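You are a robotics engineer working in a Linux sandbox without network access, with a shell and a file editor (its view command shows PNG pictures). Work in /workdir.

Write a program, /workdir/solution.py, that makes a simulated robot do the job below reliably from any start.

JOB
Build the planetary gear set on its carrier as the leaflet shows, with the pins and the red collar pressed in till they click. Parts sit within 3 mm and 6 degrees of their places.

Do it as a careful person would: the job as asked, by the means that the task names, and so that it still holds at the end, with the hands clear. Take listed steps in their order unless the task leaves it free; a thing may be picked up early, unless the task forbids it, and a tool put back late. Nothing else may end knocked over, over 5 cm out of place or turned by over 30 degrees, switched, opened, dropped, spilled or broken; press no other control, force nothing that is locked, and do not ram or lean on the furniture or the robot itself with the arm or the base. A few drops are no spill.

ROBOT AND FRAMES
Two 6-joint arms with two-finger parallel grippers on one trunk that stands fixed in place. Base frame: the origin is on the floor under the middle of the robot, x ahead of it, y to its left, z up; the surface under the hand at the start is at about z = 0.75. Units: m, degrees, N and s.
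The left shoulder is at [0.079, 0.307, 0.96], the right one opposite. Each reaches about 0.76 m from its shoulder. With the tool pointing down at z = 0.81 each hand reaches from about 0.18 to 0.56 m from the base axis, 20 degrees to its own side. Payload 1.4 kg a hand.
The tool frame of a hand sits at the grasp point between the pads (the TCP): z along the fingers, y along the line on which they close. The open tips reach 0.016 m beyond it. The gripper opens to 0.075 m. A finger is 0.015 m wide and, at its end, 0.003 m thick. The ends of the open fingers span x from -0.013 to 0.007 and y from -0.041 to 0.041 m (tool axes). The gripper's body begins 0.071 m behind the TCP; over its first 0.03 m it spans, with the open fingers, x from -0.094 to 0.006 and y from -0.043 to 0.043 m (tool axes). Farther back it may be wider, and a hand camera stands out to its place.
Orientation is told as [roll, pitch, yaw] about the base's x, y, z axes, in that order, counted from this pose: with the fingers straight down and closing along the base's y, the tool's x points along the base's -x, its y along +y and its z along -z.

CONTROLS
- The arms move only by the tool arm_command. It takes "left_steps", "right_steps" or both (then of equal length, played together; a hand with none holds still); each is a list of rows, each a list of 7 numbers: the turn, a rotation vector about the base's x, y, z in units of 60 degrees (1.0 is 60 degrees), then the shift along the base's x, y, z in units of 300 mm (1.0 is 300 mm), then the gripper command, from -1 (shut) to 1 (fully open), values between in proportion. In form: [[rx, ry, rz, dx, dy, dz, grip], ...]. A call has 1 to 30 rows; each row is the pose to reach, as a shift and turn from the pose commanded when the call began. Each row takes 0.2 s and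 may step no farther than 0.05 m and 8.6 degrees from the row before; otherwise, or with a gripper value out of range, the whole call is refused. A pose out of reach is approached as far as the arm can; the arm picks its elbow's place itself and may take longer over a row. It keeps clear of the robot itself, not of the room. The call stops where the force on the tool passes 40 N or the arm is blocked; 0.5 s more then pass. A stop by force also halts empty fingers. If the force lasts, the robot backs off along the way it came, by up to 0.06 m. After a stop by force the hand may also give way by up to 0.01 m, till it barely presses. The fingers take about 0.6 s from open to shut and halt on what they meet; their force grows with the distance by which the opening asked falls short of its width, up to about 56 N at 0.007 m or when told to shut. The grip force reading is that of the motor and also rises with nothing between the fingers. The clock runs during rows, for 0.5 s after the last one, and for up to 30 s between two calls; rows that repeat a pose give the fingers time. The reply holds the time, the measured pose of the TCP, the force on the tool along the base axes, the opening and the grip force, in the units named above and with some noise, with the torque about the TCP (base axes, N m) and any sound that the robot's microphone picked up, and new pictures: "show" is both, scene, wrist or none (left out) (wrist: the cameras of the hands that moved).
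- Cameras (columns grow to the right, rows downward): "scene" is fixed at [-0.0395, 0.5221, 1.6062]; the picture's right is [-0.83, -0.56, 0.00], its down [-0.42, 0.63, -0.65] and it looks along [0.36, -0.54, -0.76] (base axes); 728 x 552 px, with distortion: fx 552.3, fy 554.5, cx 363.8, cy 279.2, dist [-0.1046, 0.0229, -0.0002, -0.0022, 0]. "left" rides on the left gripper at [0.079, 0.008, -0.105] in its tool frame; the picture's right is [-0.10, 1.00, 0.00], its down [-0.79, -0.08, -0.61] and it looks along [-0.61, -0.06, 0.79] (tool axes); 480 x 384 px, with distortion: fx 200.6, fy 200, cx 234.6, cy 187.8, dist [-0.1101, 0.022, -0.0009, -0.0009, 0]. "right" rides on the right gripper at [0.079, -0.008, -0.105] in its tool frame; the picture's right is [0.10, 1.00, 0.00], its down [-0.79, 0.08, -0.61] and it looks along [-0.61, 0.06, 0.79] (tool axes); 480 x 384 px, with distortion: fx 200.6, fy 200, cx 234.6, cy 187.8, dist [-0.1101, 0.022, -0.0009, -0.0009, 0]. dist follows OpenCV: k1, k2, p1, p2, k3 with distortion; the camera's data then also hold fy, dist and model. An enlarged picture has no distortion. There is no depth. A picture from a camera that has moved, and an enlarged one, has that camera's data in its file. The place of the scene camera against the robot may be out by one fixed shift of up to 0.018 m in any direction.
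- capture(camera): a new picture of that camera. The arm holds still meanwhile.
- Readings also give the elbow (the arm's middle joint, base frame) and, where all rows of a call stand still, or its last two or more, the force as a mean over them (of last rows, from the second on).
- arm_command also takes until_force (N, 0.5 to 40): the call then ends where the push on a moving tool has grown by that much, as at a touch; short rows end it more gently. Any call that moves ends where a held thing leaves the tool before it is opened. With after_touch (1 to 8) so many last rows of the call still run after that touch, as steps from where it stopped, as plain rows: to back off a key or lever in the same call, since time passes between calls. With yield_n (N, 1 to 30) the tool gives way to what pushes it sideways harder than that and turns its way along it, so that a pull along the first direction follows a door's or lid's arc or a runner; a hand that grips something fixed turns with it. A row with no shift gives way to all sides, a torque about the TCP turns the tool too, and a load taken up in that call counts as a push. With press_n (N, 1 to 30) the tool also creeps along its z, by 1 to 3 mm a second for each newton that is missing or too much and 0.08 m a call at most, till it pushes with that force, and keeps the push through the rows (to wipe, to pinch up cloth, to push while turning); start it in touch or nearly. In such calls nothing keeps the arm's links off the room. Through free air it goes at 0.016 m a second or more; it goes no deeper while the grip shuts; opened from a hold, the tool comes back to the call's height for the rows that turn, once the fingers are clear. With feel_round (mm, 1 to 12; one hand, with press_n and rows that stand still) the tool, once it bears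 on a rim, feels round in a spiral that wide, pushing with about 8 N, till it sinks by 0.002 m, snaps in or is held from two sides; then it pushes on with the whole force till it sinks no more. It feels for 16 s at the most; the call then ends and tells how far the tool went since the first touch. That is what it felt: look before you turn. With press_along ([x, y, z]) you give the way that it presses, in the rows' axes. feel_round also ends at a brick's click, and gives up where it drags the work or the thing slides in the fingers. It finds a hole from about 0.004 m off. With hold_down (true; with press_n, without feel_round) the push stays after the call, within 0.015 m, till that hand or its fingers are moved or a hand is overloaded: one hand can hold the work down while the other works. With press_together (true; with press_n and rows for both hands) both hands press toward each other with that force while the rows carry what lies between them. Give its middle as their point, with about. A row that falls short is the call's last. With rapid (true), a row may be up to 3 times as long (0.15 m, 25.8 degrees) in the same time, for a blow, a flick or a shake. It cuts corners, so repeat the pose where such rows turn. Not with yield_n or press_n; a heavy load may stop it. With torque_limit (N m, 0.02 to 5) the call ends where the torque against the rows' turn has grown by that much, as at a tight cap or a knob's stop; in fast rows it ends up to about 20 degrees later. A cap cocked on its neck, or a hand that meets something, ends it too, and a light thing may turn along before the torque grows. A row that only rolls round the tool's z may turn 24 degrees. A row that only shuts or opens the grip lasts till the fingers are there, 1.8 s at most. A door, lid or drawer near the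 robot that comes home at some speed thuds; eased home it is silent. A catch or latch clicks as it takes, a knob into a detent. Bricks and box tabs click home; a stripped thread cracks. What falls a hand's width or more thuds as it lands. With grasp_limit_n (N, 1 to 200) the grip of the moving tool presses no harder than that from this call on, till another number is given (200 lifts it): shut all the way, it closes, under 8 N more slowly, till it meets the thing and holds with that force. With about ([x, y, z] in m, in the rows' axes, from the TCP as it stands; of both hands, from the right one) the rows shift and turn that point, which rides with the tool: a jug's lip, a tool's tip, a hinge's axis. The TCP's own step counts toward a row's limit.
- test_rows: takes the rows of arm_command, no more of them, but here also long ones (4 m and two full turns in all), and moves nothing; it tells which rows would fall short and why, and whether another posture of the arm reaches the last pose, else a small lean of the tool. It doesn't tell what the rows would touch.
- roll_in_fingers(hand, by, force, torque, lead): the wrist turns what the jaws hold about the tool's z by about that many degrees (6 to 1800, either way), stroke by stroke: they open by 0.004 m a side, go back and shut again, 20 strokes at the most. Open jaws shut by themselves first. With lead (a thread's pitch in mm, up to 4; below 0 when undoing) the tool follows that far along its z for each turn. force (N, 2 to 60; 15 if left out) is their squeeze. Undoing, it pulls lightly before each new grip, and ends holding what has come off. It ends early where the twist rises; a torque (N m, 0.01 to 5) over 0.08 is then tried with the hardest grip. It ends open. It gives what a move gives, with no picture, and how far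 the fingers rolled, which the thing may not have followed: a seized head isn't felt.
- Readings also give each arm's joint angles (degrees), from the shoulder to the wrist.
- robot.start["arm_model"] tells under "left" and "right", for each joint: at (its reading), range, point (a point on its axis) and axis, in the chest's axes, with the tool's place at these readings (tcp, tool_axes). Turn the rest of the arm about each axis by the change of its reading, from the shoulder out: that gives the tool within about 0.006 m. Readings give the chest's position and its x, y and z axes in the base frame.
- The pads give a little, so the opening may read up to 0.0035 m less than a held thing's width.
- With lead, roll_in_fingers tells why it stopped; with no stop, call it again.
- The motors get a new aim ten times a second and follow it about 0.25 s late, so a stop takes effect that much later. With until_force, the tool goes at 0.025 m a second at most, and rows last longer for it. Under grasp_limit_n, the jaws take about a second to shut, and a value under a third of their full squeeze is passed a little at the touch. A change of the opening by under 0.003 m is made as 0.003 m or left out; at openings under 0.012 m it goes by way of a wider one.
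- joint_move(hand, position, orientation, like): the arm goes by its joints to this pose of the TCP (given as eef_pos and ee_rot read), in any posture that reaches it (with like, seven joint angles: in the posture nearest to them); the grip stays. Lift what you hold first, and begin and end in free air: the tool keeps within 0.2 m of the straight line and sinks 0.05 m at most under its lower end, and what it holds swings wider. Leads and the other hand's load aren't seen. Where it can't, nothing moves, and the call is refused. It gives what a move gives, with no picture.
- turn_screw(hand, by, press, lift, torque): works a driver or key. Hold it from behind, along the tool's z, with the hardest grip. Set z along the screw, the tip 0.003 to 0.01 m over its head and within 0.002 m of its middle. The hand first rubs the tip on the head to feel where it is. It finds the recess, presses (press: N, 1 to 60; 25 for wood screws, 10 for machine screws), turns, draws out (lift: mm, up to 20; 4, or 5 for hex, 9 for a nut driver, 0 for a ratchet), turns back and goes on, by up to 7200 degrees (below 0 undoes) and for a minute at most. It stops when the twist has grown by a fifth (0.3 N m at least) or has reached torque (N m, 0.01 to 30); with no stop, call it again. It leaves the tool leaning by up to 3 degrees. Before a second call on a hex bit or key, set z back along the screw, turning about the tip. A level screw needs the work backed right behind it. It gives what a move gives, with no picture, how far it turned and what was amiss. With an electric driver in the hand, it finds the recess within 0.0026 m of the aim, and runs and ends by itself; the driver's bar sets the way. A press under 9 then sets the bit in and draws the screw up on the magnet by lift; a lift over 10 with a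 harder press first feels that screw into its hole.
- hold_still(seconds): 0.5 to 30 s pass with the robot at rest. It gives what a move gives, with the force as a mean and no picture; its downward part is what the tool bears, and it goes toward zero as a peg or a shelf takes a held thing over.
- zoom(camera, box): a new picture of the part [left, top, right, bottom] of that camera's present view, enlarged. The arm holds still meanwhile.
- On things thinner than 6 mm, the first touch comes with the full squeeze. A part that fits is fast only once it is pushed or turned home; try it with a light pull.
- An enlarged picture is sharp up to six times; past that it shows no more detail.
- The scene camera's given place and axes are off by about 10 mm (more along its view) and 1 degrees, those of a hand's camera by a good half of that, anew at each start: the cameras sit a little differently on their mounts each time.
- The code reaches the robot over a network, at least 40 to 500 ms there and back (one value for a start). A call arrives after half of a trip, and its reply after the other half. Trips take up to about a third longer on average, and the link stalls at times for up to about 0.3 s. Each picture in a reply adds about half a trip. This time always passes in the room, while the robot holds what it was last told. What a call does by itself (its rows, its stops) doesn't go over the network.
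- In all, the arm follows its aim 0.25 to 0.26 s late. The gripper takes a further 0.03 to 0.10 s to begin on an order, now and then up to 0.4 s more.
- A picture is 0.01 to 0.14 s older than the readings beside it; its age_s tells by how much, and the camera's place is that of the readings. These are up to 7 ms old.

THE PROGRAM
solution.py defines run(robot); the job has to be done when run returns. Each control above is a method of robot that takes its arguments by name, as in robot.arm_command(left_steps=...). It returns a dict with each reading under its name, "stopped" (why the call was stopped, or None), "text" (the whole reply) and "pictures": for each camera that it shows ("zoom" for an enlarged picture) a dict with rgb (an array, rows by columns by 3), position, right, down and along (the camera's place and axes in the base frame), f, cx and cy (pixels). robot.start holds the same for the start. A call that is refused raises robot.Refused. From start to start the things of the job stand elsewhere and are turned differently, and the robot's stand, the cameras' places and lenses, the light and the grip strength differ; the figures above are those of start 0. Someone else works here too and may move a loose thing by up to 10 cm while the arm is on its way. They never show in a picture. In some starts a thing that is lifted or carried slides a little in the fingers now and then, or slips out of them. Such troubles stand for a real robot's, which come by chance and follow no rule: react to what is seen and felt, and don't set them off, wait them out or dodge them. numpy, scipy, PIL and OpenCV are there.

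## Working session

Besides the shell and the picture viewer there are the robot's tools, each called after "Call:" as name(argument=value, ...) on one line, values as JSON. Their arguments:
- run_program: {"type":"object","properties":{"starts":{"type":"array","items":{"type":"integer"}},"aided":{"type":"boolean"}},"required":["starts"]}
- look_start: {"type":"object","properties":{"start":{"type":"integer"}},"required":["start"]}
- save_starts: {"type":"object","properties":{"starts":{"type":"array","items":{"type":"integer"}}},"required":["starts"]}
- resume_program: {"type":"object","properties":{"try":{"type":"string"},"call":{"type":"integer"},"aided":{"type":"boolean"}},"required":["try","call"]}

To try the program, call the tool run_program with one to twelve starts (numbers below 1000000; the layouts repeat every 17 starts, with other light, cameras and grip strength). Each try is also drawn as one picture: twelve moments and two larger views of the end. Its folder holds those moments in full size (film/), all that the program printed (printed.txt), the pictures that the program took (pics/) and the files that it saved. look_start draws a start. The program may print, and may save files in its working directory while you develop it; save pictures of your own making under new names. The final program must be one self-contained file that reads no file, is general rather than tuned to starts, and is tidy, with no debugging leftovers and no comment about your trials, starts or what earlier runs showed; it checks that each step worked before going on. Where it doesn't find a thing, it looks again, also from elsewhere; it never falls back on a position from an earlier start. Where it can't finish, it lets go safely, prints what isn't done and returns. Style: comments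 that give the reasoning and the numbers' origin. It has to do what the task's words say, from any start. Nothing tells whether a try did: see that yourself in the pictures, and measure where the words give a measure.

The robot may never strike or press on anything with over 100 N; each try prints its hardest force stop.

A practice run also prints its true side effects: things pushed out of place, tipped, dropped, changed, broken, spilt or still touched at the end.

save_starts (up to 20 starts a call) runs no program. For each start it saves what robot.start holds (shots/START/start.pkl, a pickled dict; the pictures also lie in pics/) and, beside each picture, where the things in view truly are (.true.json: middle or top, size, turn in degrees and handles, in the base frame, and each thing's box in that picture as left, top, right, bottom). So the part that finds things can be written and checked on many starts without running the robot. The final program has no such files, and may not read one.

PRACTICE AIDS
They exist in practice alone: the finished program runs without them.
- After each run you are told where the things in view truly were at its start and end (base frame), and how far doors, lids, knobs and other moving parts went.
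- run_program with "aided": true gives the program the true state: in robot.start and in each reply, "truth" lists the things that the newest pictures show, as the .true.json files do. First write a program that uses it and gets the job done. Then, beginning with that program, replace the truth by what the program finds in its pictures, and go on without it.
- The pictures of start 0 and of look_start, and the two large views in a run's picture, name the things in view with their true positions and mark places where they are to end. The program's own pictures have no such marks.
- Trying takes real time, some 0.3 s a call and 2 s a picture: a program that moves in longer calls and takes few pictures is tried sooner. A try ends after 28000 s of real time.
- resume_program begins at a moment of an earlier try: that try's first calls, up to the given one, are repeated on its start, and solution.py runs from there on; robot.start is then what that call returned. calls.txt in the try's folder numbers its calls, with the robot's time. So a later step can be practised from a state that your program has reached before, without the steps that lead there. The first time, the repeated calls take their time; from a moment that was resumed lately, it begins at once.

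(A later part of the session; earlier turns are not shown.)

Call:
run_program(starts=[0,19,20,28,1,4,7,9,10,12,13,32], aided=true)

```text
start 0: the program ran to its end; ended at 2668 s after 1253 calls; force stops 0; side effects: none; picture: runs/030_start0/film.png
truly, at the start (base frame, m): needle thrust bearing middle [0.265, -0.146, 0.764], turned -87.0 degrees; centre gear middle [0.274, -0.222, 0.761], turned -169.0 degrees; planet pinion middle [0.48, -0.207, 0.76], turned 22.0 degrees; planet pinion middle [0.237, 0.288, 0.76], turned -148.0 degrees; planet pinion middle [0.362, 0.046, 0.76], turned -115.0 degrees; planet pinion middle [0.427, 0.078, 0.76], turned 78.0 degrees; ring gear middle [0.374, -0.367, 0.76], turned -45.0 degrees; star plate middle [0.255, -0.044, 0.764], turned -45.0 degrees; pinion pin middle [0.483, 0.216, 0.756], turned -58.0 degrees; pinion pin middle [0.543, 0.215, 0.756], turned -12.0 degrees; pinion pin middle [0.467, 0.307, 0.756], turned 168.0 degrees; pinion pin middle [0.191, -0.232, 0.756], turned -40.0 degrees; lock collar middle [0.204, -0.386, 0.756], turned 17.0 degrees; retaining bar middle [0.335, 0.435, 0.764], turned -90.0 degrees; bore plug middle [0.26, 0.406, 0.76], turned -90.0 degrees; bore plug middle [0.26, 0.458, 0.76], turned -90.0 degrees
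truly, at the end (base frame, m): needle thrust bearing middle [0.41, -0.08, 0.784], turned -79.0 degrees; centre gear middle [0.41, -0.08, 0.797], turned -157.0 degrees; planet pinion middle [0.41, -0.115, 0.792], turned 88.0 degrees; planet pinion middle [0.445, -0.08, 0.792], turned 119.0 degrees; planet pinion middle [0.375, -0.08, 0.792], turned 178.0 degrees; planet pinion middle [0.41, -0.045, 0.792], turned 33.0 degrees; ring gear middle [0.409, -0.08, 0.792], turned -18.0 degrees; star plate middle [0.41, -0.08, 0.804], turned 0.0 degrees; pinion pin middle [0.375, -0.08, 0.792], turned -117.0 degrees; pinion pin middle [0.445, -0.08, 0.792], turned 104.0 degrees; pinion pin middle [0.41, -0.045, 0.792], turned 29.0 degrees; pinion pin middle [0.41, -0.115, 0.792], turned -121.0 degrees; lock collar middle [0.41, -0.08, 0.814], turned -50.0 degrees; bore plug middle [0.26, 0.406, 0.76], turned -90.0 degrees; retaining bar middle [0.335, 0.435, 0.764], turned -90.0 degrees; bore plug middle [0.26, 0.458, 0.76], turned -90.0 degrees
The gear set is built.

start 19: the program ran to its end; ended at 2926 s after 1458 calls; force stops 0; side effects: none; picture: runs/030_start19/film.png
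truly, at the start (base frame, m): needle thrust bearing middle [0.305, -0.138, 0.764], turned -90.0 degrees; centre gear middle [0.273, -0.297, 0.761], turned 166.0 degrees; planet pinion middle [0.261, 0.188, 0.76], turned -136.0 degrees; planet pinion middle [0.442, 0.167, 0.76], turned -75.0 degrees; planet pinion middle [0.526, 0.183, 0.76], turned -105.0 degrees; planet pinion middle [0.514, 0.064, 0.76], turned -178.0 degrees; ring gear middle [0.443, -0.306, 0.76], turned -23.0 degrees; star plate middle [0.305, -0.044, 0.764], turned -45.0 degrees; pinion pin middle [0.403, 0.028, 0.756], turned -136.0 degrees; pinion pin middle [0.394, -0.137, 0.756], turned 13.0 degrees; pinion pin middle [0.396, 0.077, 0.756], turned -47.0 degrees; pinion pin middle [0.466, 0.062, 0.756], turned 90.0 degrees; lock collar middle [0.298, -0.401, 0.756], turned -169.0 degrees; bore plug middle [0.31, 0.354, 0.76], turned -90.0 degrees; bore plug middle [0.31, 0.406, 0.76], turned -90.0 degrees; bore plug middle [0.31, 0.458, 0.76], turned -90.0 degrees
truly, at the end (base frame, m): needle thrust bearing middle [0.461, -0.079, 0.784], turned -60.0 degrees; centre gear middle [0.461, -0.08, 0.797], turned 44.0 degrees; planet pinion middle [0.46, -0.114, 0.792], turned -31.0 degrees; planet pinion middle [0.496, -0.08, 0.792], turned 59.0 degrees; planet pinion middle [0.426, -0.079, 0.792], turned -92.0 degrees; planet pinion middle [0.461, -0.045, 0.792], turned 120.0 degrees; ring gear middle [0.46, -0.08, 0.792], turned -1.0 degrees; star plate middle [0.461, -0.079, 0.804], turned -90.0 degrees; pinion pin middle [0.461, -0.045, 0.792], turned -173.0 degrees; pinion pin middle [0.46, -0.114, 0.792], turned -32.0 degrees; pinion pin middle [0.496, -0.08, 0.792], turned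 157.0 degrees; pinion pin middle [0.426, -0.08, 0.792], turned 73.0 degrees; lock collar middle [0.46, -0.08, 0.814], turned -55.0 degrees; bore plug middle [0.31, 0.406, 0.76], turned -90.0 degrees; bore plug middle [0.31, 0.458, 0.76], turned -90.0 degrees; bore plug middle [0.31, 0.354, 0.76], turned -90.0 degrees
The gear set is built.

start 20: the program ran to its end; ended at 1446 s after 716 calls; force stops 0; side effects: none; picture: runs/030_start20/film.png
truly, at the start (base frame, m): needle thrust bearing middle [0.455, -0.038, 0.764], turned -90.0 degrees; centre gear middle [0.482, -0.24, 0.761], turned 109.0 degrees; planet pinion middle [0.482, -0.145, 0.76], turned -86.0 degrees; planet pinion middle [0.564, 0.153, 0.76], turned -134.0 degrees; planet pinion middle [0.592, 0.412, 0.76], turned 5.0 degrees; planet pinion middle [0.761, 0.317, 0.76], turned 169.0 degrees; ring gear middle [0.639, -0.211, 0.76], turned -6.0 degrees; star plate middle [0.455, 0.056, 0.764], turned -45.0 degrees; pinion pin middle [0.399, 0.218, 0.756], turned -161.0 degrees; pinion pin middle [0.588, 0.29, 0.756], turned 32.0 degrees; pinion pin middle [0.54, -0.123, 0.756], turned -137.0 degrees; pinion pin middle [0.471, 0.394, 0.756], turned 89.0 degrees; lock collar middle [0.507, -0.311, 0.756], turned 117.0 degrees; bore plug middle [0.46, 0.454, 0.76], turned -90.0 degrees; bore plug middle [0.46, 0.506, 0.76], turned -90.0 degrees; bore plug middle [0.46, 0.558, 0.76], turned -90.0 degrees
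truly, at the end (base frame, m): needle thrust bearing middle [0.45, -0.039, 0.764], turned -91.0 degrees; centre gear middle [0.482, -0.24, 0.761], turned 109.0 degrees; planet pinion middle [0.482, -0.145, 0.76], turned -86.0 degrees; planet pinion middle [0.564, 0.153, 0.76], turned -134.0 degrees; planet pinion middle [0.592, 0.412, 0.76], turned 5.0 degrees; planet pinion middle [0.761, 0.317, 0.76], turned 169.0 degrees; ring gear middle [0.639, -0.211, 0.76], turned -6.0 degrees; star plate middle [0.455, 0.056, 0.764], turned -45.0 degrees; pinion pin middle [0.399, 0.218, 0.756], turned -161.0 degrees; pinion pin middle [0.575, 0.02, 0.792], turned 76.0 degrees; pinion pin middle [0.61, -0.015, 0.792], turned 114.0 degrees; pinion pin middle [0.61, 0.055, 0.792], turned 79.0 degrees; lock collar middle [0.507, -0.311, 0.756], turned 117.0 degrees; bore plug middle [0.46, 0.454, 0.76], turned -90.0 degrees; bore plug middle [0.46, 0.506, 0.76], turned -90.0 degrees; bore plug middle [0.46, 0.558, 0.76], turned -90.0 degrees
Stopped: the fingers could not get down to the pin
Not in place: pin (1), bearing (1), centre gear (1), pinion (4), ring gear (1), star plate (1), collar (1)

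start 28: the program ran to its end; ended at 2583 s after 1045 calls; force stops 0; side effects: none; picture: runs/030_start28/film.png
truly, at the start (base frame, m): needle thrust bearing middle [0.305, -0.088, 0.764], turned -90.0 degrees; centre gear middle [0.49, -0.207, 0.761], turned -8.0 degrees; planet pinion middle [0.386, 0.259, 0.76], turned 163.0 degrees; planet pinion middle [0.609, 0.287, 0.76], turned -110.0 degrees; planet pinion middle [0.35, 0.327, 0.76], turned 72.0 degrees; planet pinion middle [0.249, 0.169, 0.76], turned -99.0 degrees; ring gear middle [0.455, -0.33, 0.76], turned -43.0 degrees; star plate middle [0.305, 0.006, 0.764], turned -45.0 degrees; pinion pin middle [0.449, 0.089, 0.756], turned 58.0 degrees; pinion pin middle [0.535, 0.079, 0.756], turned 169.0 degrees; pinion pin middle [0.442, 0.158, 0.756], turned 116.0 degrees; pinion pin middle [0.554, -0.08, 0.756], turned -60.0 degrees; lock collar middle [0.309, -0.32, 0.756], turned 63.0 degrees; planet carrier middle [0.46, -0.03, 0.786], turned -90.0 degrees; bore plug middle [0.31, 0.404, 0.76], turned -90.0 degrees; bore plug middle [0.31, 0.456, 0.76], turned -90.0 degrees
truly, at the end (base frame, m): needle thrust bearing middle [0.305, -0.088, 0.764], turned -90.0 degrees; centre gear middle [0.49, -0.207, 0.761], turned -8.0 degrees; planet pinion middle [0.386, 0.259, 0.76], turned 163.0 degrees; planet pinion middle [0.609, 0.287, 0.76], turned -110.0 degrees; planet pinion middle [0.35, 0.327, 0.76], turned 72.0 degrees; planet pinion middle [0.249, 0.169, 0.76], turned -99.0 degrees; ring gear middle [0.455, -0.33, 0.76], turned -43.0 degrees; star plate middle [0.305, 0.006, 0.764], turned -45.0 degrees; pinion pin middle [0.496, -0.03, 0.792], turned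 133.0 degrees; pinion pin middle [0.425, -0.03, 0.792], turned 77.0 degrees; pinion pin middle [0.46, 0.005, 0.792], turned 29.0 degrees; pinion pin middle [0.554, -0.08, 0.756], turned -60.0 degrees; lock collar middle [0.309, -0.32, 0.756], turned 63.0 degrees; bore plug middle [0.31, 0.404, 0.76], turned -90.0 degrees; bore plug middle [0.31, 0.456, 0.76], turned -90.0 degrees; bore plug middle [0.31, 0.508, 0.76], turned -90.0 degrees
Stopped: the pin cannot be seen from near
Not in place: pin (1), bearing (1), centre gear (1), pinion (4), ring gear (1), star plate (1), collar (1)

start 1: the program ran to its end; ended at 1805 s after 1007 calls; force stops 0; side effects: none; picture: runs/030_start1/film.png
truly, at the start (base frame, m): needle thrust bearing middle [0.305, -0.088, 0.764], turned -90.0 degrees; centre gear middle [0.261, -0.297, 0.761], turned -122.0 degrees; planet pinion middle [0.415, 0.178, 0.76], turned -129.0 degrees; planet pinion middle [0.263, 0.158, 0.76], turned 96.0 degrees; planet pinion middle [0.563, -0.144, 0.76], turned 84.0 degrees; planet pinion middle [0.445, 0.292, 0.76], turned 93.0 degrees; ring gear middle [0.425, -0.255, 0.76], turned -23.0 degrees; star plate middle [0.305, 0.006, 0.764], turned -45.0 degrees; pinion pin middle [0.465, 0.18, 0.756], turned 103.0 degrees; pinion pin middle [0.53, 0.213, 0.756], turned -56.0 degrees; pinion pin middle [0.496, 0.362, 0.756], turned 61.0 degrees; pinion pin middle [0.441, 0.227, 0.756], turned 174.0 degrees; lock collar middle [0.302, -0.227, 0.756], turned 151.0 degrees; bore plug middle [0.31, 0.456, 0.76], turned -90.0 degrees; bore plug middle [0.31, 0.404, 0.76], turned -90.0 degrees; bore plug middle [0.31, 0.508, 0.76], turned -90.0 degrees
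truly, at the end (base frame, m): needle thrust bearing middle [0.46, -0.03, 0.784], turned 32.0 degrees; centre gear middle [0.461, -0.03, 0.797], turned -66.0 degrees; planet pinion middle [0.46, 0.004, 0.792], turned 150.0 degrees; planet pinion middle [0.496, -0.03, 0.792], turned -62.0 degrees; planet pinion middle [0.461, -0.065, 0.792], turned 177.0 degrees; planet pinion middle [0.426, -0.03, 0.792], turned 88.0 degrees; ring gear middle [0.46, -0.03, 0.792], turned -10.0 degrees; star plate middle [0.461, -0.03, 0.804], turned 1.0 degrees; pinion pin middle [0.426, -0.031, 0.792], turned 68.0 degrees; pinion pin middle [0.461, -0.065, 0.792], turned 31.0 degrees; pinion pin middle [0.496, -0.03, 0.792], turned 60.0 degrees; pinion pin middle [0.46, 0.005, 0.792], turned 13.0 degrees; lock collar middle [0.46, -0.03, 0.814], turned 120.0 degrees; bore plug middle [0.31, 0.404, 0.76], turned -90.0 degrees; bore plug middle [0.31, 0.456, 0.76], turned -90.0 degrees; bore plug middle [0.31, 0.508, 0.76], turned -90.0 degrees
The gear set is built.

start 4: the program ran to its end; ended at 1857 s after 1038 calls; force stops 0; side effects: none; picture: runs/030_start4/film.png
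truly, at the start (base frame, m): needle thrust bearing middle [0.345, 0.012, 0.764], turned -89.0 degrees; centre gear middle [0.348, -0.1, 0.761], turned 60.0 degrees; planet pinion middle [0.667, 0.331, 0.76], turned 5.0 degrees; planet pinion middle [0.497, 0.393, 0.76], turned -19.0 degrees; planet pinion middle [0.515, 0.179, 0.76], turned -156.0 degrees; planet pinion middle [0.506, 0.242, 0.76], turned 31.0 degrees; ring gear middle [0.482, -0.155, 0.76], turned 2.0 degrees; star plate middle [0.355, 0.106, 0.764], turned -45.0 degrees; pinion pin middle [0.546, 0.327, 0.756], turned -6.0 degrees; pinion pin middle [0.441, 0.196, 0.756], turned 169.0 degrees; pinion pin middle [0.315, 0.24, 0.756], turned 144.0 degrees; pinion pin middle [0.503, 0.451, 0.756], turned 104.0 degrees; lock collar middle [0.37, -0.207, 0.756], turned -96.0 degrees; planet carrier middle [0.51, 0.07, 0.786], turned -90.0 degrees; bore plug middle [0.36, 0.504, 0.76], turned -90.0 degrees; bore plug middle [0.36, 0.556, 0.76], turned -90.0 degrees
truly, at the end (base frame, m): needle thrust bearing middle [0.51, 0.07, 0.784], turned -180.0 degrees; centre gear middle [0.51, 0.07, 0.797], turned 65.0 degrees; planet pinion middle [0.51, 0.035, 0.792], turned -91.0 degrees; planet pinion middle [0.475, 0.07, 0.792], turned -29.0 degrees; planet pinion middle [0.545, 0.069, 0.792], turned -150.0 degrees; planet pinion middle [0.51, 0.104, 0.792], turned -58.0 degrees; ring gear middle [0.51, 0.07, 0.792], turned 9.0 degrees; star plate middle [0.51, 0.07, 0.804], turned 0.0 degrees; pinion pin middle [0.545, 0.07, 0.792], turned 101.0 degrees; pinion pin middle [0.475, 0.07, 0.792], turned 32.0 degrees; pinion pin middle [0.51, 0.035, 0.792], turned 30.0 degrees; pinion pin middle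 [0.51, 0.105, 0.792], turned 140.0 degrees; lock collar middle [0.51, 0.07, 0.814], turned -55.0 degrees; bore plug middle [0.36, 0.504, 0.76], turned -90.0 degrees; bore plug middle [0.36, 0.556, 0.76], turned -90.0 degrees; bore plug middle [0.36, 0.608, 0.76], turned -90.0 degrees
The gear set is built.

start 7: the program ran to its end; ended at 1869 s after 855 calls; force stops 0; side effects: none; picture: runs/030_start7/film.png
truly, at the start (base frame, m): needle thrust bearing middle [0.405, -0.138, 0.764], turned -90.0 degrees; centre gear middle [0.376, -0.296, 0.761], turned -125.0 degrees; planet pinion middle [0.515, 0.2, 0.76], turned 66.0 degrees; planet pinion middle [0.524, 0.303, 0.76], turned 59.0 degrees; planet pinion middle [0.629, 0.149, 0.76], turned -63.0 degrees; planet pinion middle [0.369, 0.25, 0.76], turned -108.0 degrees; ring gear middle [0.619, -0.387, 0.76], turned -176.0 degrees; star plate middle [0.405, -0.044, 0.764], turned -45.0 degrees; pinion pin middle [0.386, 0.152, 0.756], turned -123.0 degrees; pinion pin middle [0.64, -0.178, 0.756], turned 0.0 degrees; pinion pin middle [0.364, 0.084, 0.756], turned -171.0 degrees; pinion pin middle [0.44, -0.267, 0.756], turned 66.0 degrees; lock collar middle [0.565, -0.225, 0.756], turned 35.0 degrees; bore plug middle [0.41, 0.406, 0.76], turned -90.0 degrees; bore plug middle [0.41, 0.458, 0.76], turned -90.0 degrees; bore plug middle [0.41, 0.354, 0.76], turned -90.0 degrees
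truly, at the end (base frame, m): needle thrust bearing middle [0.405, -0.138, 0.764], turned -90.0 degrees; centre gear middle [0.376, -0.296, 0.761], turned -125.0 degrees; planet pinion middle [0.515, 0.2, 0.76], turned 66.0 degrees; planet pinion middle [0.524, 0.303, 0.76], turned 59.0 degrees; planet pinion middle [0.629, 0.149, 0.76], turned -63.0 degrees; planet pinion middle [0.369, 0.25, 0.76], turned -108.0 degrees; ring gear middle [0.619, -0.387, 0.76], turned -176.0 degrees; star plate middle [0.405, -0.044, 0.764], turned -45.0 degrees; pinion pin middle [0.386, 0.152, 0.756], turned -123.0 degrees; pinion pin middle [0.525, -0.08, 0.792], turned -100.0 degrees; pinion pin middle [0.596, -0.08, 0.792], turned 58.0 degrees; pinion pin middle [0.561, -0.115, 0.792], turned -31.0 degrees; lock collar middle [0.59, -0.299, 0.756], turned 37.0 degrees; bore plug middle [0.41, 0.406, 0.76], turned -90.0 degrees; bore plug middle [0.41, 0.458, 0.76], turned -90.0 degrees; bore plug middle [0.41, 0.354, 0.76], turned -90.0 degrees
Stopped: the fingers could not get down to the pin
Not in place: pin (1), bearing (1), centre gear (1), pinion (4), ring gear (1), star plate (1), collar (1)

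start 9: the program ran to its end; ended at 4411 s after 1693 calls; force stops 0; side effects: none; picture: runs/030_start9/film.png
truly, at the start (base frame, m): needle thrust bearing middle [0.394, -0.147, 0.764], turned -95.0 degrees; centre gear middle [0.444, -0.313, 0.761], turned 164.0 degrees; planet pinion middle [0.51, 0.016, 0.76], turned 98.0 degrees; planet pinion middle [0.364, 0.073, 0.76], turned -1.0 degrees; planet pinion middle [0.362, 0.276, 0.76], turned 34.0 degrees; planet pinion middle [0.571, 0.059, 0.76], turned 35.0 degrees; ring gear middle [0.574, -0.348, 0.76], turned -93.0 degrees; star plate middle [0.405, -0.044, 0.764], turned -45.0 degrees; pinion pin middle [0.742, 0.137, 0.756], turned -46.0 degrees; pinion pin middle [0.591, 0.19, 0.756], turned 164.0 degrees; pinion pin middle [0.357, 0.168, 0.756], turned 119.0 degrees; pinion pin middle [0.395, -0.219, 0.756], turned 86.0 degrees; lock collar middle [0.595, -0.208, 0.756], turned -170.0 degrees; bore plug middle [0.41, 0.406, 0.76], turned -90.0 degrees; bore plug middle [0.41, 0.458, 0.76], turned -90.0 degrees; bore plug middle [0.41, 0.354, 0.76], turned -90.0 degrees
truly, at the end (base frame, m): needle thrust bearing middle [0.394, -0.147, 0.764], turned -95.0 degrees; centre gear middle [0.444, -0.313, 0.761], turned 164.0 degrees; planet pinion middle [0.51, 0.016, 0.76], turned 98.0 degrees; planet pinion middle [0.364, 0.073, 0.76], turned -1.0 degrees; planet pinion middle [0.362, 0.276, 0.76], turned 34.0 degrees; planet pinion middle [0.571, 0.059, 0.76], turned 35.0 degrees; ring gear middle [0.574, -0.348, 0.76], turned -93.0 degrees; star plate middle [0.405, -0.044, 0.764], turned -45.0 degrees; pinion pin middle [0.742, 0.137, 0.756], turned -46.0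 degrees; pinion pin middle [0.596, -0.08, 0.792], turned 41.0 degrees; pinion pin middle [0.561, -0.115, 0.792], turned -114.0 degrees; pinion pin middle [0.525, -0.08, 0.792], turned 65.0 degrees; lock collar middle [0.595, -0.208, 0.756], turned -170.0 degrees; bore plug middle [0.41, 0.458, 0.76], turned -90.0 degrees; bore plug middle [0.41, 0.406, 0.76], turned -90.0 degrees; bore plug middle [0.41, 0.51, 0.76], turned -90.0 degrees
Stopped: the pin is not where it was
Not in place: pin (1), bearing (1), centre gear (1), pinion (4), ring gear (1), star plate (1), collar (1)

start 10: the program ran to its end; ended at 1811 s after 985 calls; force stops 0; side effects: none; picture: runs/030_start10/film.png
truly, at the start (base frame, m): needle thrust bearing middle [0.305, -0.088, 0.764], turned -90.0 degrees; centre gear middle [0.262, -0.231, 0.761], turned 138.0 degrees; planet pinion middle [0.526, 0.227, 0.76], turned 90.0 degrees; planet pinion middle [0.432, 0.198, 0.76], turned -92.0 degrees; planet pinion middle [0.451, -0.172, 0.76], turned -66.0 degrees; planet pinion middle [0.492, 0.308, 0.76], turned -169.0 degrees; ring gear middle [0.371, -0.284, 0.76], turned -93.0 degrees; star plate middle [0.305, 0.006, 0.764], turned -45.0 degrees; pinion pin middle [0.436, 0.333, 0.756], turned -138.0 degrees; pinion pin middle [0.25, 0.117, 0.756], turned 10.0 degrees; pinion pin middle [0.369, 0.188, 0.756], turned 77.0 degrees; pinion pin middle [0.271, 0.201, 0.756], turned -172.0 degrees; lock collar middle [0.278, -0.151, 0.756], turned 125.0 degrees; bore plug middle [0.31, 0.456, 0.76], turned -90.0 degrees; bore plug middle [0.31, 0.404, 0.76], turned -90.0 degrees; bore plug middle [0.31, 0.508, 0.76], turned -90.0 degrees
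truly, at the end (base frame, m): needle thrust bearing middle [0.459, -0.03, 0.784], turned 34.0 degrees; centre gear middle [0.46, -0.03, 0.797], turned -134.0 degrees; planet pinion middle [0.494, -0.03, 0.792], turned 88.0 degrees; planet pinion middle [0.46, -0.065, 0.792], turned 177.0 degrees; planet pinion middle [0.425, -0.03, 0.792], turned -92.0 degrees; planet pinion middle [0.459, 0.004, 0.792], turned 90.0 degrees; ring gear middle [0.459, -0.03, 0.792], turned -55.0 degrees; star plate middle [0.459, -0.03, 0.804], turned 0.0 degrees; pinion pin middle [0.425, -0.03, 0.792], turned 77.0 degrees; pinion pin middle [0.495, -0.03, 0.792], turned 99.0 degrees; pinion pin middle [0.46, 0.004, 0.792], turned 90.0 degrees; pinion pin middle [0.46, -0.065, 0.792], turned 11.0 degrees; lock collar middle [0.46, -0.03, 0.814], turned 163.0 degrees; bore plug middle [0.31, 0.404, 0.76], turned -90.0 degrees; bore plug middle [0.31, 0.456, 0.76], turned -90.0 degrees; bore plug middle [0.31, 0.508, 0.76], turned -90.0 degrees
The gear set is built.

start 12: the program ran to its end; ended at 2419 s after 1459 calls; force stops 0; side effects: none; picture: runs/030_start12/film.png
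truly, at the start (base frame, m): needle thrust bearing middle [0.355, -0.038, 0.764], turned -90.0 degrees; centre gear middle [0.322, -0.188, 0.761], turned 62.0 degrees; planet pinion middle [0.296, 0.208, 0.76], turned 137.0 degrees; planet pinion middle [0.506, 0.221, 0.76], turned 164.0 degrees; planet pinion middle [0.733, 0.185, 0.76], turned -52.0 degrees; planet pinion middle [0.304, 0.386, 0.76], turned 177.0 degrees; ring gear middle [0.441, -0.217, 0.76], turned -93.0 degrees; star plate middle [0.355, 0.056, 0.764], turned -45.0 degrees; pinion pin middle [0.441, 0.32, 0.756], turned -48.0 degrees; pinion pin middle [0.4, 0.39, 0.756], turned 57.0 degrees; pinion pin middle [0.314, 0.15, 0.756], turned 111.0 degrees; pinion pin middle [0.319, 0.339, 0.756], turned -155.0 degrees; lock collar middle [0.554, -0.122, 0.756], turned -135.0 degrees; planet carrier middle [0.51, 0.02, 0.786], turned -90.0 degrees; bore plug middle [0.36, 0.454, 0.76], turned -90.0 degrees; bore plug middle [0.36, 0.506, 0.76], turned -90.0 degrees
truly, at the end (base frame, m): needle thrust bearing middle [0.51, 0.019, 0.784], turned 179.0 degrees; centre gear middle [0.51, 0.02, 0.797], turned 111.0 degrees; planet pinion middle [0.51, -0.015, 0.792], turned 120.0 degrees; planet pinion middle [0.475, 0.019, 0.792], turned -179.0 degrees; planet pinion middle [0.51, 0.054, 0.792], turned -117.0 degrees; planet pinion middle [0.545, 0.02, 0.792], turned -89.0 degrees; ring gear middle [0.51, 0.019, 0.792], turned -80.0 degrees; star plate middle [0.51, 0.02, 0.804], turned 0.0 degrees; pinion pin middle [0.475, 0.019, 0.792], turned 70.0 degrees; pinion pin middle [0.545, 0.02, 0.792], turned 159.0 degrees; pinion pin middle [0.51, 0.054, 0.792], turned 57.0 degrees; pinion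 pin middle [0.51, -0.016, 0.792], turned 57.0 degrees; lock collar middle [0.51, 0.02, 0.814], turned -114.0 degrees; bore plug middle [0.36, 0.454, 0.76], turned -90.0 degrees; bore plug middle [0.36, 0.506, 0.76], turned -90.0 degrees; bore plug middle [0.36, 0.558, 0.76], turned -90.0 degrees
The gear set is built.

start 13: the program ran to its end; ended at 2553 s after 1393 calls; force stops 0; side effects: none; picture: runs/030_start13/film.png
truly, at the start (base frame, m): needle thrust bearing middle [0.304, -0.048, 0.764], turned -86.0 degrees; centre gear middle [0.289, -0.229, 0.761], turned -78.0 degrees; planet pinion middle [0.386, 0.366, 0.76], turned 65.0 degrees; planet pinion middle [0.259, 0.327, 0.76], turned -87.0 degrees; planet pinion middle [0.45, 0.165, 0.76], turned 80.0 degrees; planet pinion middle [0.265, 0.265, 0.76], turned 178.0 degrees; ring gear middle [0.485, -0.223, 0.76], turned -159.0 degrees; star plate middle [0.305, 0.056, 0.764], turned -45.0 degrees; pinion pin middle [0.247, 0.165, 0.756], turned -65.0 degrees; pinion pin middle [0.525, 0.224, 0.756], turned -95.0 degrees; pinion pin middle [0.472, 0.309, 0.756], turned 45.0 degrees; pinion pin middle [0.548, 0.183, 0.756], turned 176.0 degrees; lock collar middle [0.52, -0.089, 0.756], turned 104.0 degrees; planet carrier middle [0.46, 0.02, 0.786], turned -90.0 degrees; bore plug middle [0.31, 0.454, 0.76], turned -90.0 degrees; bore plug middle [0.31, 0.506, 0.76], turned -90.0 degrees
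truly, at the end (base frame, m): needle thrust bearing middle [0.459, 0.021, 0.784], turned 19.0 degrees; centre gear middle [0.46, 0.02, 0.797], turned -23.0 degrees; planet pinion middle [0.46, 0.055, 0.792], turned -30.0 degrees; planet pinion middle [0.495, 0.02, 0.792], turned 29.0 degrees; planet pinion middle [0.425, 0.021, 0.792], turned 89.0 degrees; planet pinion middle [0.459, -0.015, 0.792], turned 149.0 degrees; ring gear middle [0.459, 0.02, 0.792], turned -154.0 degrees; star plate middle [0.46, 0.02, 0.804], turned -90.0 degrees; pinion pin middle [0.459, -0.015, 0.792], turned 56.0 degrees; pinion pin middle [0.425, 0.021, 0.792], turned 75.0 degrees; pinion pin middle [0.495, 0.02, 0.792], turned 149.0 degrees; pinion pin middle [0.46, 0.055, 0.792], turned 41.0 degrees; lock collar middle [0.46, 0.02, 0.814], turned 112.0 degrees; bore plug middle [0.31, 0.454, 0.76], turned -90.0 degrees; bore plug middle [0.31, 0.506, 0.76], turned -90.0 degrees; bore plug middle [0.31, 0.558, 0.76], turned -90.0 degrees
The gear set is built.

start 32: the program ran to its end; ended at 1383 s after 672 calls; force stops 0; side effects: none; picture: runs/030_start32/film.png
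truly, at the start (base frame, m): needle thrust bearing middle [0.355, 0.012, 0.764], turned -90.0 degrees; centre gear middle [0.371, -0.179, 0.761], turned -34.0 degrees; planet pinion middle [0.571, 0.355, 0.76], turned -93.0 degrees; planet pinion middle [0.483, 0.351, 0.76], turned 6.0 degrees; planet pinion middle [0.532, 0.221, 0.76], turned -108.0 degrees; planet pinion middle [0.308, 0.406, 0.76], turned 0.0 degrees; ring gear middle [0.521, -0.163, 0.76], turned 88.0 degrees; star plate middle [0.355, 0.106, 0.764], turned -45.0 degrees; pinion pin middle [0.422, 0.372, 0.756], turned -52.0 degrees; pinion pin middle [0.338, 0.287, 0.756], turned 131.0 degrees; pinion pin middle [0.509, 0.286, 0.756], turned -79.0 degrees; pinion pin middle [0.439, -0.034, 0.756], turned -50.0 degrees; lock collar middle [0.425, -0.244, 0.756], turned -93.0 degrees; bore plug middle [0.36, 0.504, 0.76], turned -90.0 degrees; bore plug middle [0.36, 0.556, 0.76], turned -90.0 degrees; bore plug middle [0.36, 0.608, 0.76], turned -90.0 degrees
truly, at the end (base frame, m): needle thrust bearing middle [0.355, 0.012, 0.764], turned -90.0 degrees; centre gear middle [0.371, -0.179, 0.761], turned -34.0 degrees; planet pinion middle [0.571, 0.355, 0.76], turned -93.0 degrees; planet pinion middle [0.483, 0.351, 0.76], turned 6.0 degrees; planet pinion middle [0.532, 0.221, 0.76], turned -108.0 degrees; planet pinion middle [0.308, 0.406, 0.76], turned 0.0 degrees; ring gear middle [0.521, -0.163, 0.76], turned 88.0 degrees; star plate middle [0.355, 0.106, 0.764], turned -45.0 degrees; pinion pin middle [0.476, 0.07, 0.792], turned 133.0 degrees; pinion pin middle [0.338, 0.287, 0.756], turned 131.0 degrees; pinion pin middle [0.511, 0.105, 0.792], turned 134.0 degrees; pinion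 pin middle [0.546, 0.07, 0.792], turned -43.0 degrees; lock collar middle [0.425, -0.244, 0.756], turned -93.0 degrees; bore plug middle [0.36, 0.504, 0.76], turned -90.0 degrees; bore plug middle [0.36, 0.556, 0.76], turned -90.0 degrees; bore plug middle [0.36, 0.608, 0.76], turned -90.0 degrees
Stopped: the fingers could not get down to the pin
Not in place: pin (1), bearing (1), centre gear (1), pinion (4), ring gear (1), star plate (1), collar (1)
```

```bash
cd /workdir && ls && wc -l src/*.py && cat lg && grep -n "TROUBLE\|STOPPED\|FOUND" runs/030_start7/log.txt | cut -c1-200 | tail -40
```

```text
__pycache__
build.py
cal.pkl
d1.py
d2.py
d3.py
dbg.py
det.pkl
dev.py
e1.py
e2.py
ed.py
edge.py
fd.py
fits.pkl
kin.py
lg
lib.py
mm.py
mont.py
mv.py
o1.py
o10.py
o11.py
o12.py
o13.py
o14.py
o15.py
o16.py
o17.py
o18.py
o2.py
o20.py
o21.py
o3.py
o4.py
o5.py
o6.py
o7.py
o8.py
o9.py
obs.pkl
off.py
pics
plot.py
reach.py
runs
shots
skip
solution.py
src
src_bak1
src_bak2
src_bak3
st.py
start0
t1.py
t2.py
t3.py
t4.py
t5.py
t6.py
t7.py
t8.py
v
  114 src/m1_geometry.py
  249 src/m2_arm.py
  255 src/m3_vision.py
  196 src/m4_parts.py
  158 src/m5_bench.py
  117 src/m6_worker.py
  195 src/m7_survey.py
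  267 src/m8_handling.py
  357 src/m9_job.py
 1908 total
#!/bin/bash
# lg run [from] [to] [grep -v pattern]
awk -v a=${2:-0} -v b=${3:-99999} '{n=$1+0; if (n==0) n=last; last=n; if (n>=a && n<=b) print}' runs/$1*/log.txt | grep -v -E "${4:-^$}" | cut -c1-170
77: 111 TROUBLE the fingers could not get down to the pin
218: 237 TROUBLE the fingers could not get down to the pin
239: 254 TROUBLE the fingers could not get down to the pin
260: 272 TROUBLE the fingers could not get down to the pin
373: 385 TROUBLE the pin is not where it was
376: 391 FOUND pin [485.1 47.2 755.8] pinion pin [485.0 44.0 756.0] yaw -160.0 tilt 90
486: 493 TROUBLE the fingers could not get down to the pin
675: 669 TROUBLE the fingers could not get down to the pin
691: 682 TROUBLE the fingers could not get down to the pin
707: 696 TROUBLE the fingers could not get down to the pin
718: 703 TROUBLE the pin is no longer there
720: 706 FOUND pin [384.0 155.6 755.8] pinion pin [386.0 152.0 756.0] yaw -123.0 tilt 90
738: 720 TROUBLE the fingers could not get down to the pin
754: 734 TROUBLE the fingers could not get down to the pin
779: 752 TROUBLE the fingers could not get down to the pin
802: 771 TROUBLE the fingers could not get down to the pin
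821: 788 TROUBLE the fingers could not get down to the pin
843: 809 TROUBLE the fingers could not get down to the pin
866: 828 TROUBLE the fingers could not get down to the pin
892: 853 TROUBLE the fingers could not get down to the pin
```

```bash
cd /workdir && cat src/m8_handling.py
```

```text
# ------------------------------------------------------------------ handling

PADS = 10 * Z                               # where a pad bears: 6 mm from its end and its edges
HOVER = 36.0                                # from this far above, the camera sees a part in full


class Grasp(namedtuple('Grasp', 'in_hand width skew')):
    """A part's pose in the shut fingers, the width between them, and the angle by which they turn
    it as they shut."""

    def pose(self, part):
        return upright(part.middle, self.skew) @ shift(-part.middle) @ part.pose @ inv(self.in_hand)

    @property
    def opening(self):
        return np.rint(self.width + 16 + 20 * abs(self.skew))


def grasps(part):
    """All ways to take a part, as one Grasp of arrays, and a number that they share if they differ
    only by the part's symmetry."""
    shape = part.shape
    width, short, depth = shape.hold
    if not part.lies:
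        # A pad rests on two teeth of a gear, or between two arms of the star plate.
        count = shape.teeth[0] if shape.teeth else 4 if shape is STAR else 24
        sides = [-52, 52] if shape is RING else [0]     # the ring is taken by its wall
        yaw, lean, side = grid((np.arange(count) + 0.5) * 2 * np.pi / count,
                               np.r_[-35:0:10, 0:56:5] * DEG, sides)
        tips = side[:, None] * Y + depth * Z - short * X
        frame = np.eye(4) if part.stands else inv(part.pose) @ part.flipped()
        width, skew, group = np.full_like(yaw, width), 0 * yaw, lean + side
    else:
        # Across its near end, so that the far end can be stood on. Where there is no room for
        # that: across its middle, if need be askew, or from end to end.
        yaw, lean, skew = grid(np.arange(4) * np.pi / 2, np.r_[-35:0:9, 1:56:3] * DEG,
                               np.array([0, -20, 20, -40, 40]) * DEG)
        across = abs(np.cos(yaw)) > 0.5
        by_end = across & (lean > 30 * DEG)
        keep = (skew == 0) | (across & ~by_end)
        yaw, lean, skew, across, by_end = (v[keep] for v in (yaw, lean, skew, across, by_end))
        tips = by_end[:, None] * (5 - shape.height / 2) * X - (shape.radius + 1) * Z
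        frame = inv(part.pose) @ upright(part.middle, np.arctan2(*part.pose[1::-1, 2]))
        width, group = np.where(across, width, shape.height), lean + 9 * yaw
    pads = tips + 6 * (abs(np.sin(lean)) + np.cos(lean))[:, None] * Z
    tools = frame @ spin(2, yaw) @ shift(pads) @ spin(1, np.pi - lean) @ shift(-PADS)
    return Grasp(inv(tools), width, skew), group


def attitudes(shape, in_hand):
    """The poses, over the origin, in which a part so held can be put on the bench. A pin may lie
    or stand; any other part is put as nearly upright as the hand can lean."""
    x, y, z = in_hand[:3, 2]
    leans = wrap(np.arctan2(-x, -z) + np.arange(4) * np.pi / 2)
    leans = leans[abs(leans) < 60 * DEG] if shape is PIN else leans[:1].clip(-55 * DEG, 55 * DEG)
    for lean in [20 * DEG] if abs(y) > 0.7 else leans:
        pose = tool_pose(np.zeros(3), 0.0, lean) @ in_hand
        if abs(pose[2, 2]) > 0.94:
            pose = twist(np.r_[0, 0, 0, np.cross(pose[:3, 2], np.sign(pose[2, 2]) * Z)]) @ pose
        part = Part(shape, pose)
        yield shift(-np.r_[part.middle[:2], np.vstack(part.rims())[:, 2].min()]) @ pose


class Handler(Worker):
    """A hand that takes parts and puts them down."""

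    def strain(self, poses, opening, reliefs, extra=0.0):
        """How awkward it is to work at each tool pose; infinite where it is out of reach."""
        leeway = np.minimum(self.leeway(poses), self.leeway(shift(HOVER * Z) @ poses))
        # At a lean of 20 degrees the camera looks on well and a push hardly bends the wrist.
        lean, cant = np.arcsin(-poses[:, 2, 0]), np.arcsin(poses[:, 2, 1])
        cost = ((lean - 20 * DEG) / (25 * DEG)) ** 2 + (cant / (10 * DEG)) ** 2 + extra
        cost += (self.joints(poses)[:, 5] / 2) ** 2 + 10 * DEG / np.maximum(leeway, 1e-3)
        cost += 20 * behind_plate(place_of(poses) - 15 * X,
                                  place_of(poses @ self.mount()) + HOVER * Z)
        cost[leeway < 2.5 * DEG] = np.inf
        order = np.argsort(cost)
        cost[order[300:]] = np.inf
        best = order[np.isfinite(cost[order])]
        if len(best):
            hull = hand_hull(opening, self.mount())
            points = apply(poses[best], hull)
            cost[best] += 2 * (8 - off_plate(points).min(1)).clip(0)
            points[:, hull[:, 2] < -30, 2] -= 6     # only the fingers may touch the bench
            for weight, above in zip((1.0, 0.2, 0.06), reliefs):
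                cost[best] += weight * (-above(points).min(1) - 2).clip(0)
        return cost

    def best_goal(self, in_hand, width, goals_for, reliefs):
        """goals_for(hand, in_hand) gives the poses open to a part so held, and what they cost."""
        goals, extra = goals_for(self, in_hand)
        if not len(goals):
            return np.inf, np.eye(4)
        cost = self.strain(goals @ inv(in_hand), width + 8, reliefs, extra)
        return cost.min(), goals[cost.argmin()]

    def plan(self, part, goals_for, reliefs):
        """The cost of the easiest grasp that also gets the part to a goal, and that grasp."""
        ways, group = grasps(part)
        tools = ways.pose(part)
        cost = 12 * abs(ways.skew) + 10 * (tools[:, :3, 1] @ self.bench.rails(part)) ** 2
        for failed in part.failures:
            cost += 4 * np.exp(-norm(norm(tools[:, :3, :3] - failed[:3, :3])) / 0.6)
        for barred in part.barred:
            cost[norm(norm(tools[:, :3, :3] - barred[:3, :3])) < 0.06] = np.inf
        for opening in np.unique(ways.opening):
            same = ways.opening == opening
            cost[same] = self.strain(tools[same], opening - 2, reliefs, cost[same])
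        best, done = (np.inf, None), set()
        for k in np.argsort(cost):
            if cost[k] < best[0] and group[k] not in done:
                done.add(group[k])
                grasp = Grasp(*(values[k] for values in ways))
                total = cost[k] + self.best_goal(grasp.in_hand, grasp.width, goals_for, reliefs)[0]
                if total < best[0]:
                    best = total, grasp
        return best

    def sink(self, goal, heights):
        """Comes down through these heights above a pose, making up for the miss at each. Only a
        steady descent keeps the joints' friction steady. It stops where something holds it back
        with some 4 N. Gives the height reached."""
        for k, height in enumerate(heights):
            stage = shift(height * Z) @ goal
            self.go(stage)
            lag = self.tool()[2, 3] - stage[2, 3]
            dbg.log('   sink', height, dbg.d6(stage, self.tool()), self.force, self.gap)  #D
            if self.stopped or (lag > 2 and self.force[2] + self.load > 3) or (k and lag > 8):
                break
            self.correct(stage)
        return height + lag

    def rise(self, height):
        self.go(shift(height * Z) @ self.tool())

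    def spot(self, view, part, reach, beliefs):
        """Looks for a loose part within reach of its last pose, and notes where it is now. A later,
        looser belief has to explain the picture clearly better than the first."""
        turns = np.array([0, -12, -6, 6, 12] if part.lies or part.shape is STAR else [0]) * DEG
        poses = upright(part.middle, turns) @ shift(-part.middle) @ part.pose
        fits = [locate(self.bench, view, part, poses, reach, belief) for belief in beliefs]
        merits = [fit.share - 0.08 * k if fit else 0 for k, fit in enumerate(fits)]
        fit = fits[np.argmax(merits)]
        dbg.show('spot', view, fit or dbg.LAST)  #D
        dbg.log('spot', part.shape.name, np.array(merits) * 10, fit and dbg.d6(part.pose, fit.pose), part.middle, dbg.truth(part.middle))  #D
        if fit:
            part.pose = fit.pose
        return fit

    def study(self, part):
        """Takes a close look at a part: from above, or aslant to see a pin's end. If three looks
        don't tell its ends apart, it counts as it is; it is looked at again once it stands."""
        shape, sides = part.shape, [Z]
        if shape is PIN:
            sides = unit(Z + np.outer([1, -1], part.pose[:3, 2])) if part.lies else ASLANT
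        view = self.inspect(part.middle, shape.size + 18, 150 + shape.size, part.doubts, sides)
        part.doubts += 1
        if not view:
            raise Trouble('the %s cannot be seen from near' % shape.name)
        fit = self.spot(view, part, 14, [resting_belief(shape, 8), belief_of(15, 12)])
        if not fit or (shape is PIN and fit.share < 0.5):   # any straight edge is half a pin
            raise Missing('the %s is not where it was' % shape.name, part)
        end = socket_end(view, part.pose) if shape is PIN else 1
        if end < 0:
            part.pose = part.flipped()
        if end or part.doubts > 2:
            part.studied_by, part.doubts = self.side, 0

    def home_in(self, part):
        """Looks at a part from between the fingers; False if it should show but doesn't. This view
        may be flat, so it says little about the distance, and that stays as it was."""
        eye = place_of(self.camera())
        if behind_plate(part.middle - part.shape.size / 2 * X, eye):
            return True
        view = self.look(part.middle, part.shape.size + 14)
        points = apply(part.pose, part.shape.seen_from(eye, part.pose)[:, :3])
        return (self.bench.hidden(view, points, [part]).mean() > 0.6
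                or bool(self.spot(view, part, 9, [belief_of([1.5, 1.5, 1], [1, 1, 5])])))

    def measure(self, view, swings=(0,), needed=0.0):
        """Finds the held part in a picture, and notes how it sits in the fingers. It may have swung
        between the pads by about one of these angles (degrees)."""
        part, pads = self.held, view.tool @ shift(PADS)
        # The smaller a part, the less its apparent size tells about its distance.
        facing = upright(np.zeros(3), yaw_of(view.tool))
        belief = belief_of([part.shape.radius / 20, 1.5, 1.5], [3, 3, 8], facing)
        poses = pads @ spin(1, np.array(swings) * DEG) @ shift(-PADS) @ self.in_hand
        fits = [locate(self.bench, view, part, [pose], 8, belief) for pose in poses]
        fits = [fit for fit in fits if fit and fit.support > needed]
        fit = max(fits, key=lambda fit: fit.agree.sum(), default=None)
        dbg.log('held', len(swings), fit and fit.support, fit and dbg.d6(view.tool @ self.in_hand, fit.pose), self.gap, dbg.truth(place_of(poses[0])))  #D
        if fit:
            self.in_hand = inv(view.tool) @ fit.pose
        part.pose = view.tool @ self.in_hand
        return fit

    def pick(self, part, grasp):
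        dbg.log('PICK', self.side, part.shape.name, dbg.tp(grasp.pose(part)), grasp.skew)  #D
        part.studied_by = None
        part.failures.append(grasp.pose(part))          # until it has worked
        self.travel(shift(HOVER * Z) @ grasp.pose(part))
        for heights in ([HOVER, 27, 20, 15, 12], [9, 6, 4, 2, 0]):
            if not self.home_in(part) and heights[0] == HOVER:
                raise Missing('the %s is no longer there' % part.shape.name, part)
            goal = grasp.pose(part)
            height = self.sink(goal, heights)
            if height > heights[-1] + 6:
                raise Trouble('the fingers could not get down to the %s' % part.shape.name)
        if height > 1.5:
            self.sink(goal, [0, -1])
        self.grip(0)
        dbg.log('gripped', self.gap, dbg.d6(goal, self.tool()))  #D
        # The pads give, so the gap reads up to 3.5 mm less than the width.
        if abs(self.gap - grasp.width) > 4.5:
            self.grip(grasp.opening)
            raise Trouble('the fingers missed the %s' % part.shape.name)
        miss = inv(self.tool()) @ goal
        miss[1, 3] = 0                                  # the pads have centred the part
        self.held, self.held_gap, self.in_hand = part, self.gap, miss @ grasp.in_hand
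        self.rise(HOVER)
        dbg.log('lifted', self.gap, self.force, self.in_hand[:3, 3])  #D
        if self.force[2] + self.load < -7 and self.tool()[2, 3] < goal[2, 3] + HOVER / 2:
            self.held, self.in_hand = None, np.eye(4)
            self.go(goal)
            self.grip(grasp.opening)
            raise Trouble('the fingers took hold of something fixed')

    def carry(self, goals_for, reliefs, height):
        """Brings the held part to this height above the easiest of the goals, and gives that goal.
        Where the part is then seen to have swung in the fingers, the goal is chosen anew."""
        part = self.held
        for _ in range(3):
            before = self.in_hand
            cost, goal = self.best_goal(before, self.gap, goals_for, reliefs)
            dbg.log('CARRY', cost, dbg.tp(goal @ inv(before)))  #D
            if cost == np.inf:
                raise Trouble('the %s cannot be put down as it is held' % part.shape.name)
            self.travel(shift(height * Z) @ goal @ inv(before))
            view = self.look(Part(part.shape, self.tool() @ before).middle, part.shape.size + 16)
            fit = self.measure(view) or self.measure(view, np.arange(-90, 91, 7.5), 0.7)
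            dbg.show('carry', view, fit or dbg.LAST)  #D
            if tilt_of(inv(before) @ self.in_hand) < 7 * DEG:
                return goal
        raise Trouble('the %s does not keep still in the fingers' % part.shape.name)

    def let_go(self, room):
        """Takes the strain off the arm, opens by this much and draws the hand up."""
        part = self.held
        part.pose = self.tool() @ self.in_hand
        self.held, self.in_hand, self.lead = None, np.eye(4), np.zeros(6)
        self.go(self.tool())
        self.grip(self.gap + room)
        self.rise(HOVER)

    def set_down(self, goals_for, reliefs):
        part = self.held
        pose = self.carry(goals_for, reliefs, 30)
        heights = np.r_[26, 19, 13, 8, 4, 2:-11:-2]
        height = self.sink(pose @ inv(self.in_hand), heights)
        dbg.log('touched', height)  #D
        if height > 8:
            self.bench.clutter[norm(self.bench.spots - on_bench(place_of(pose))[:3, 3]) < 30] = LOW
            raise Trouble('something is in the way of the %s' % part.shape.name)
        self.let_go(24)
        part.pose, part.moves, part.failures, part.barred = pose, part.moves + 1, [], []
```

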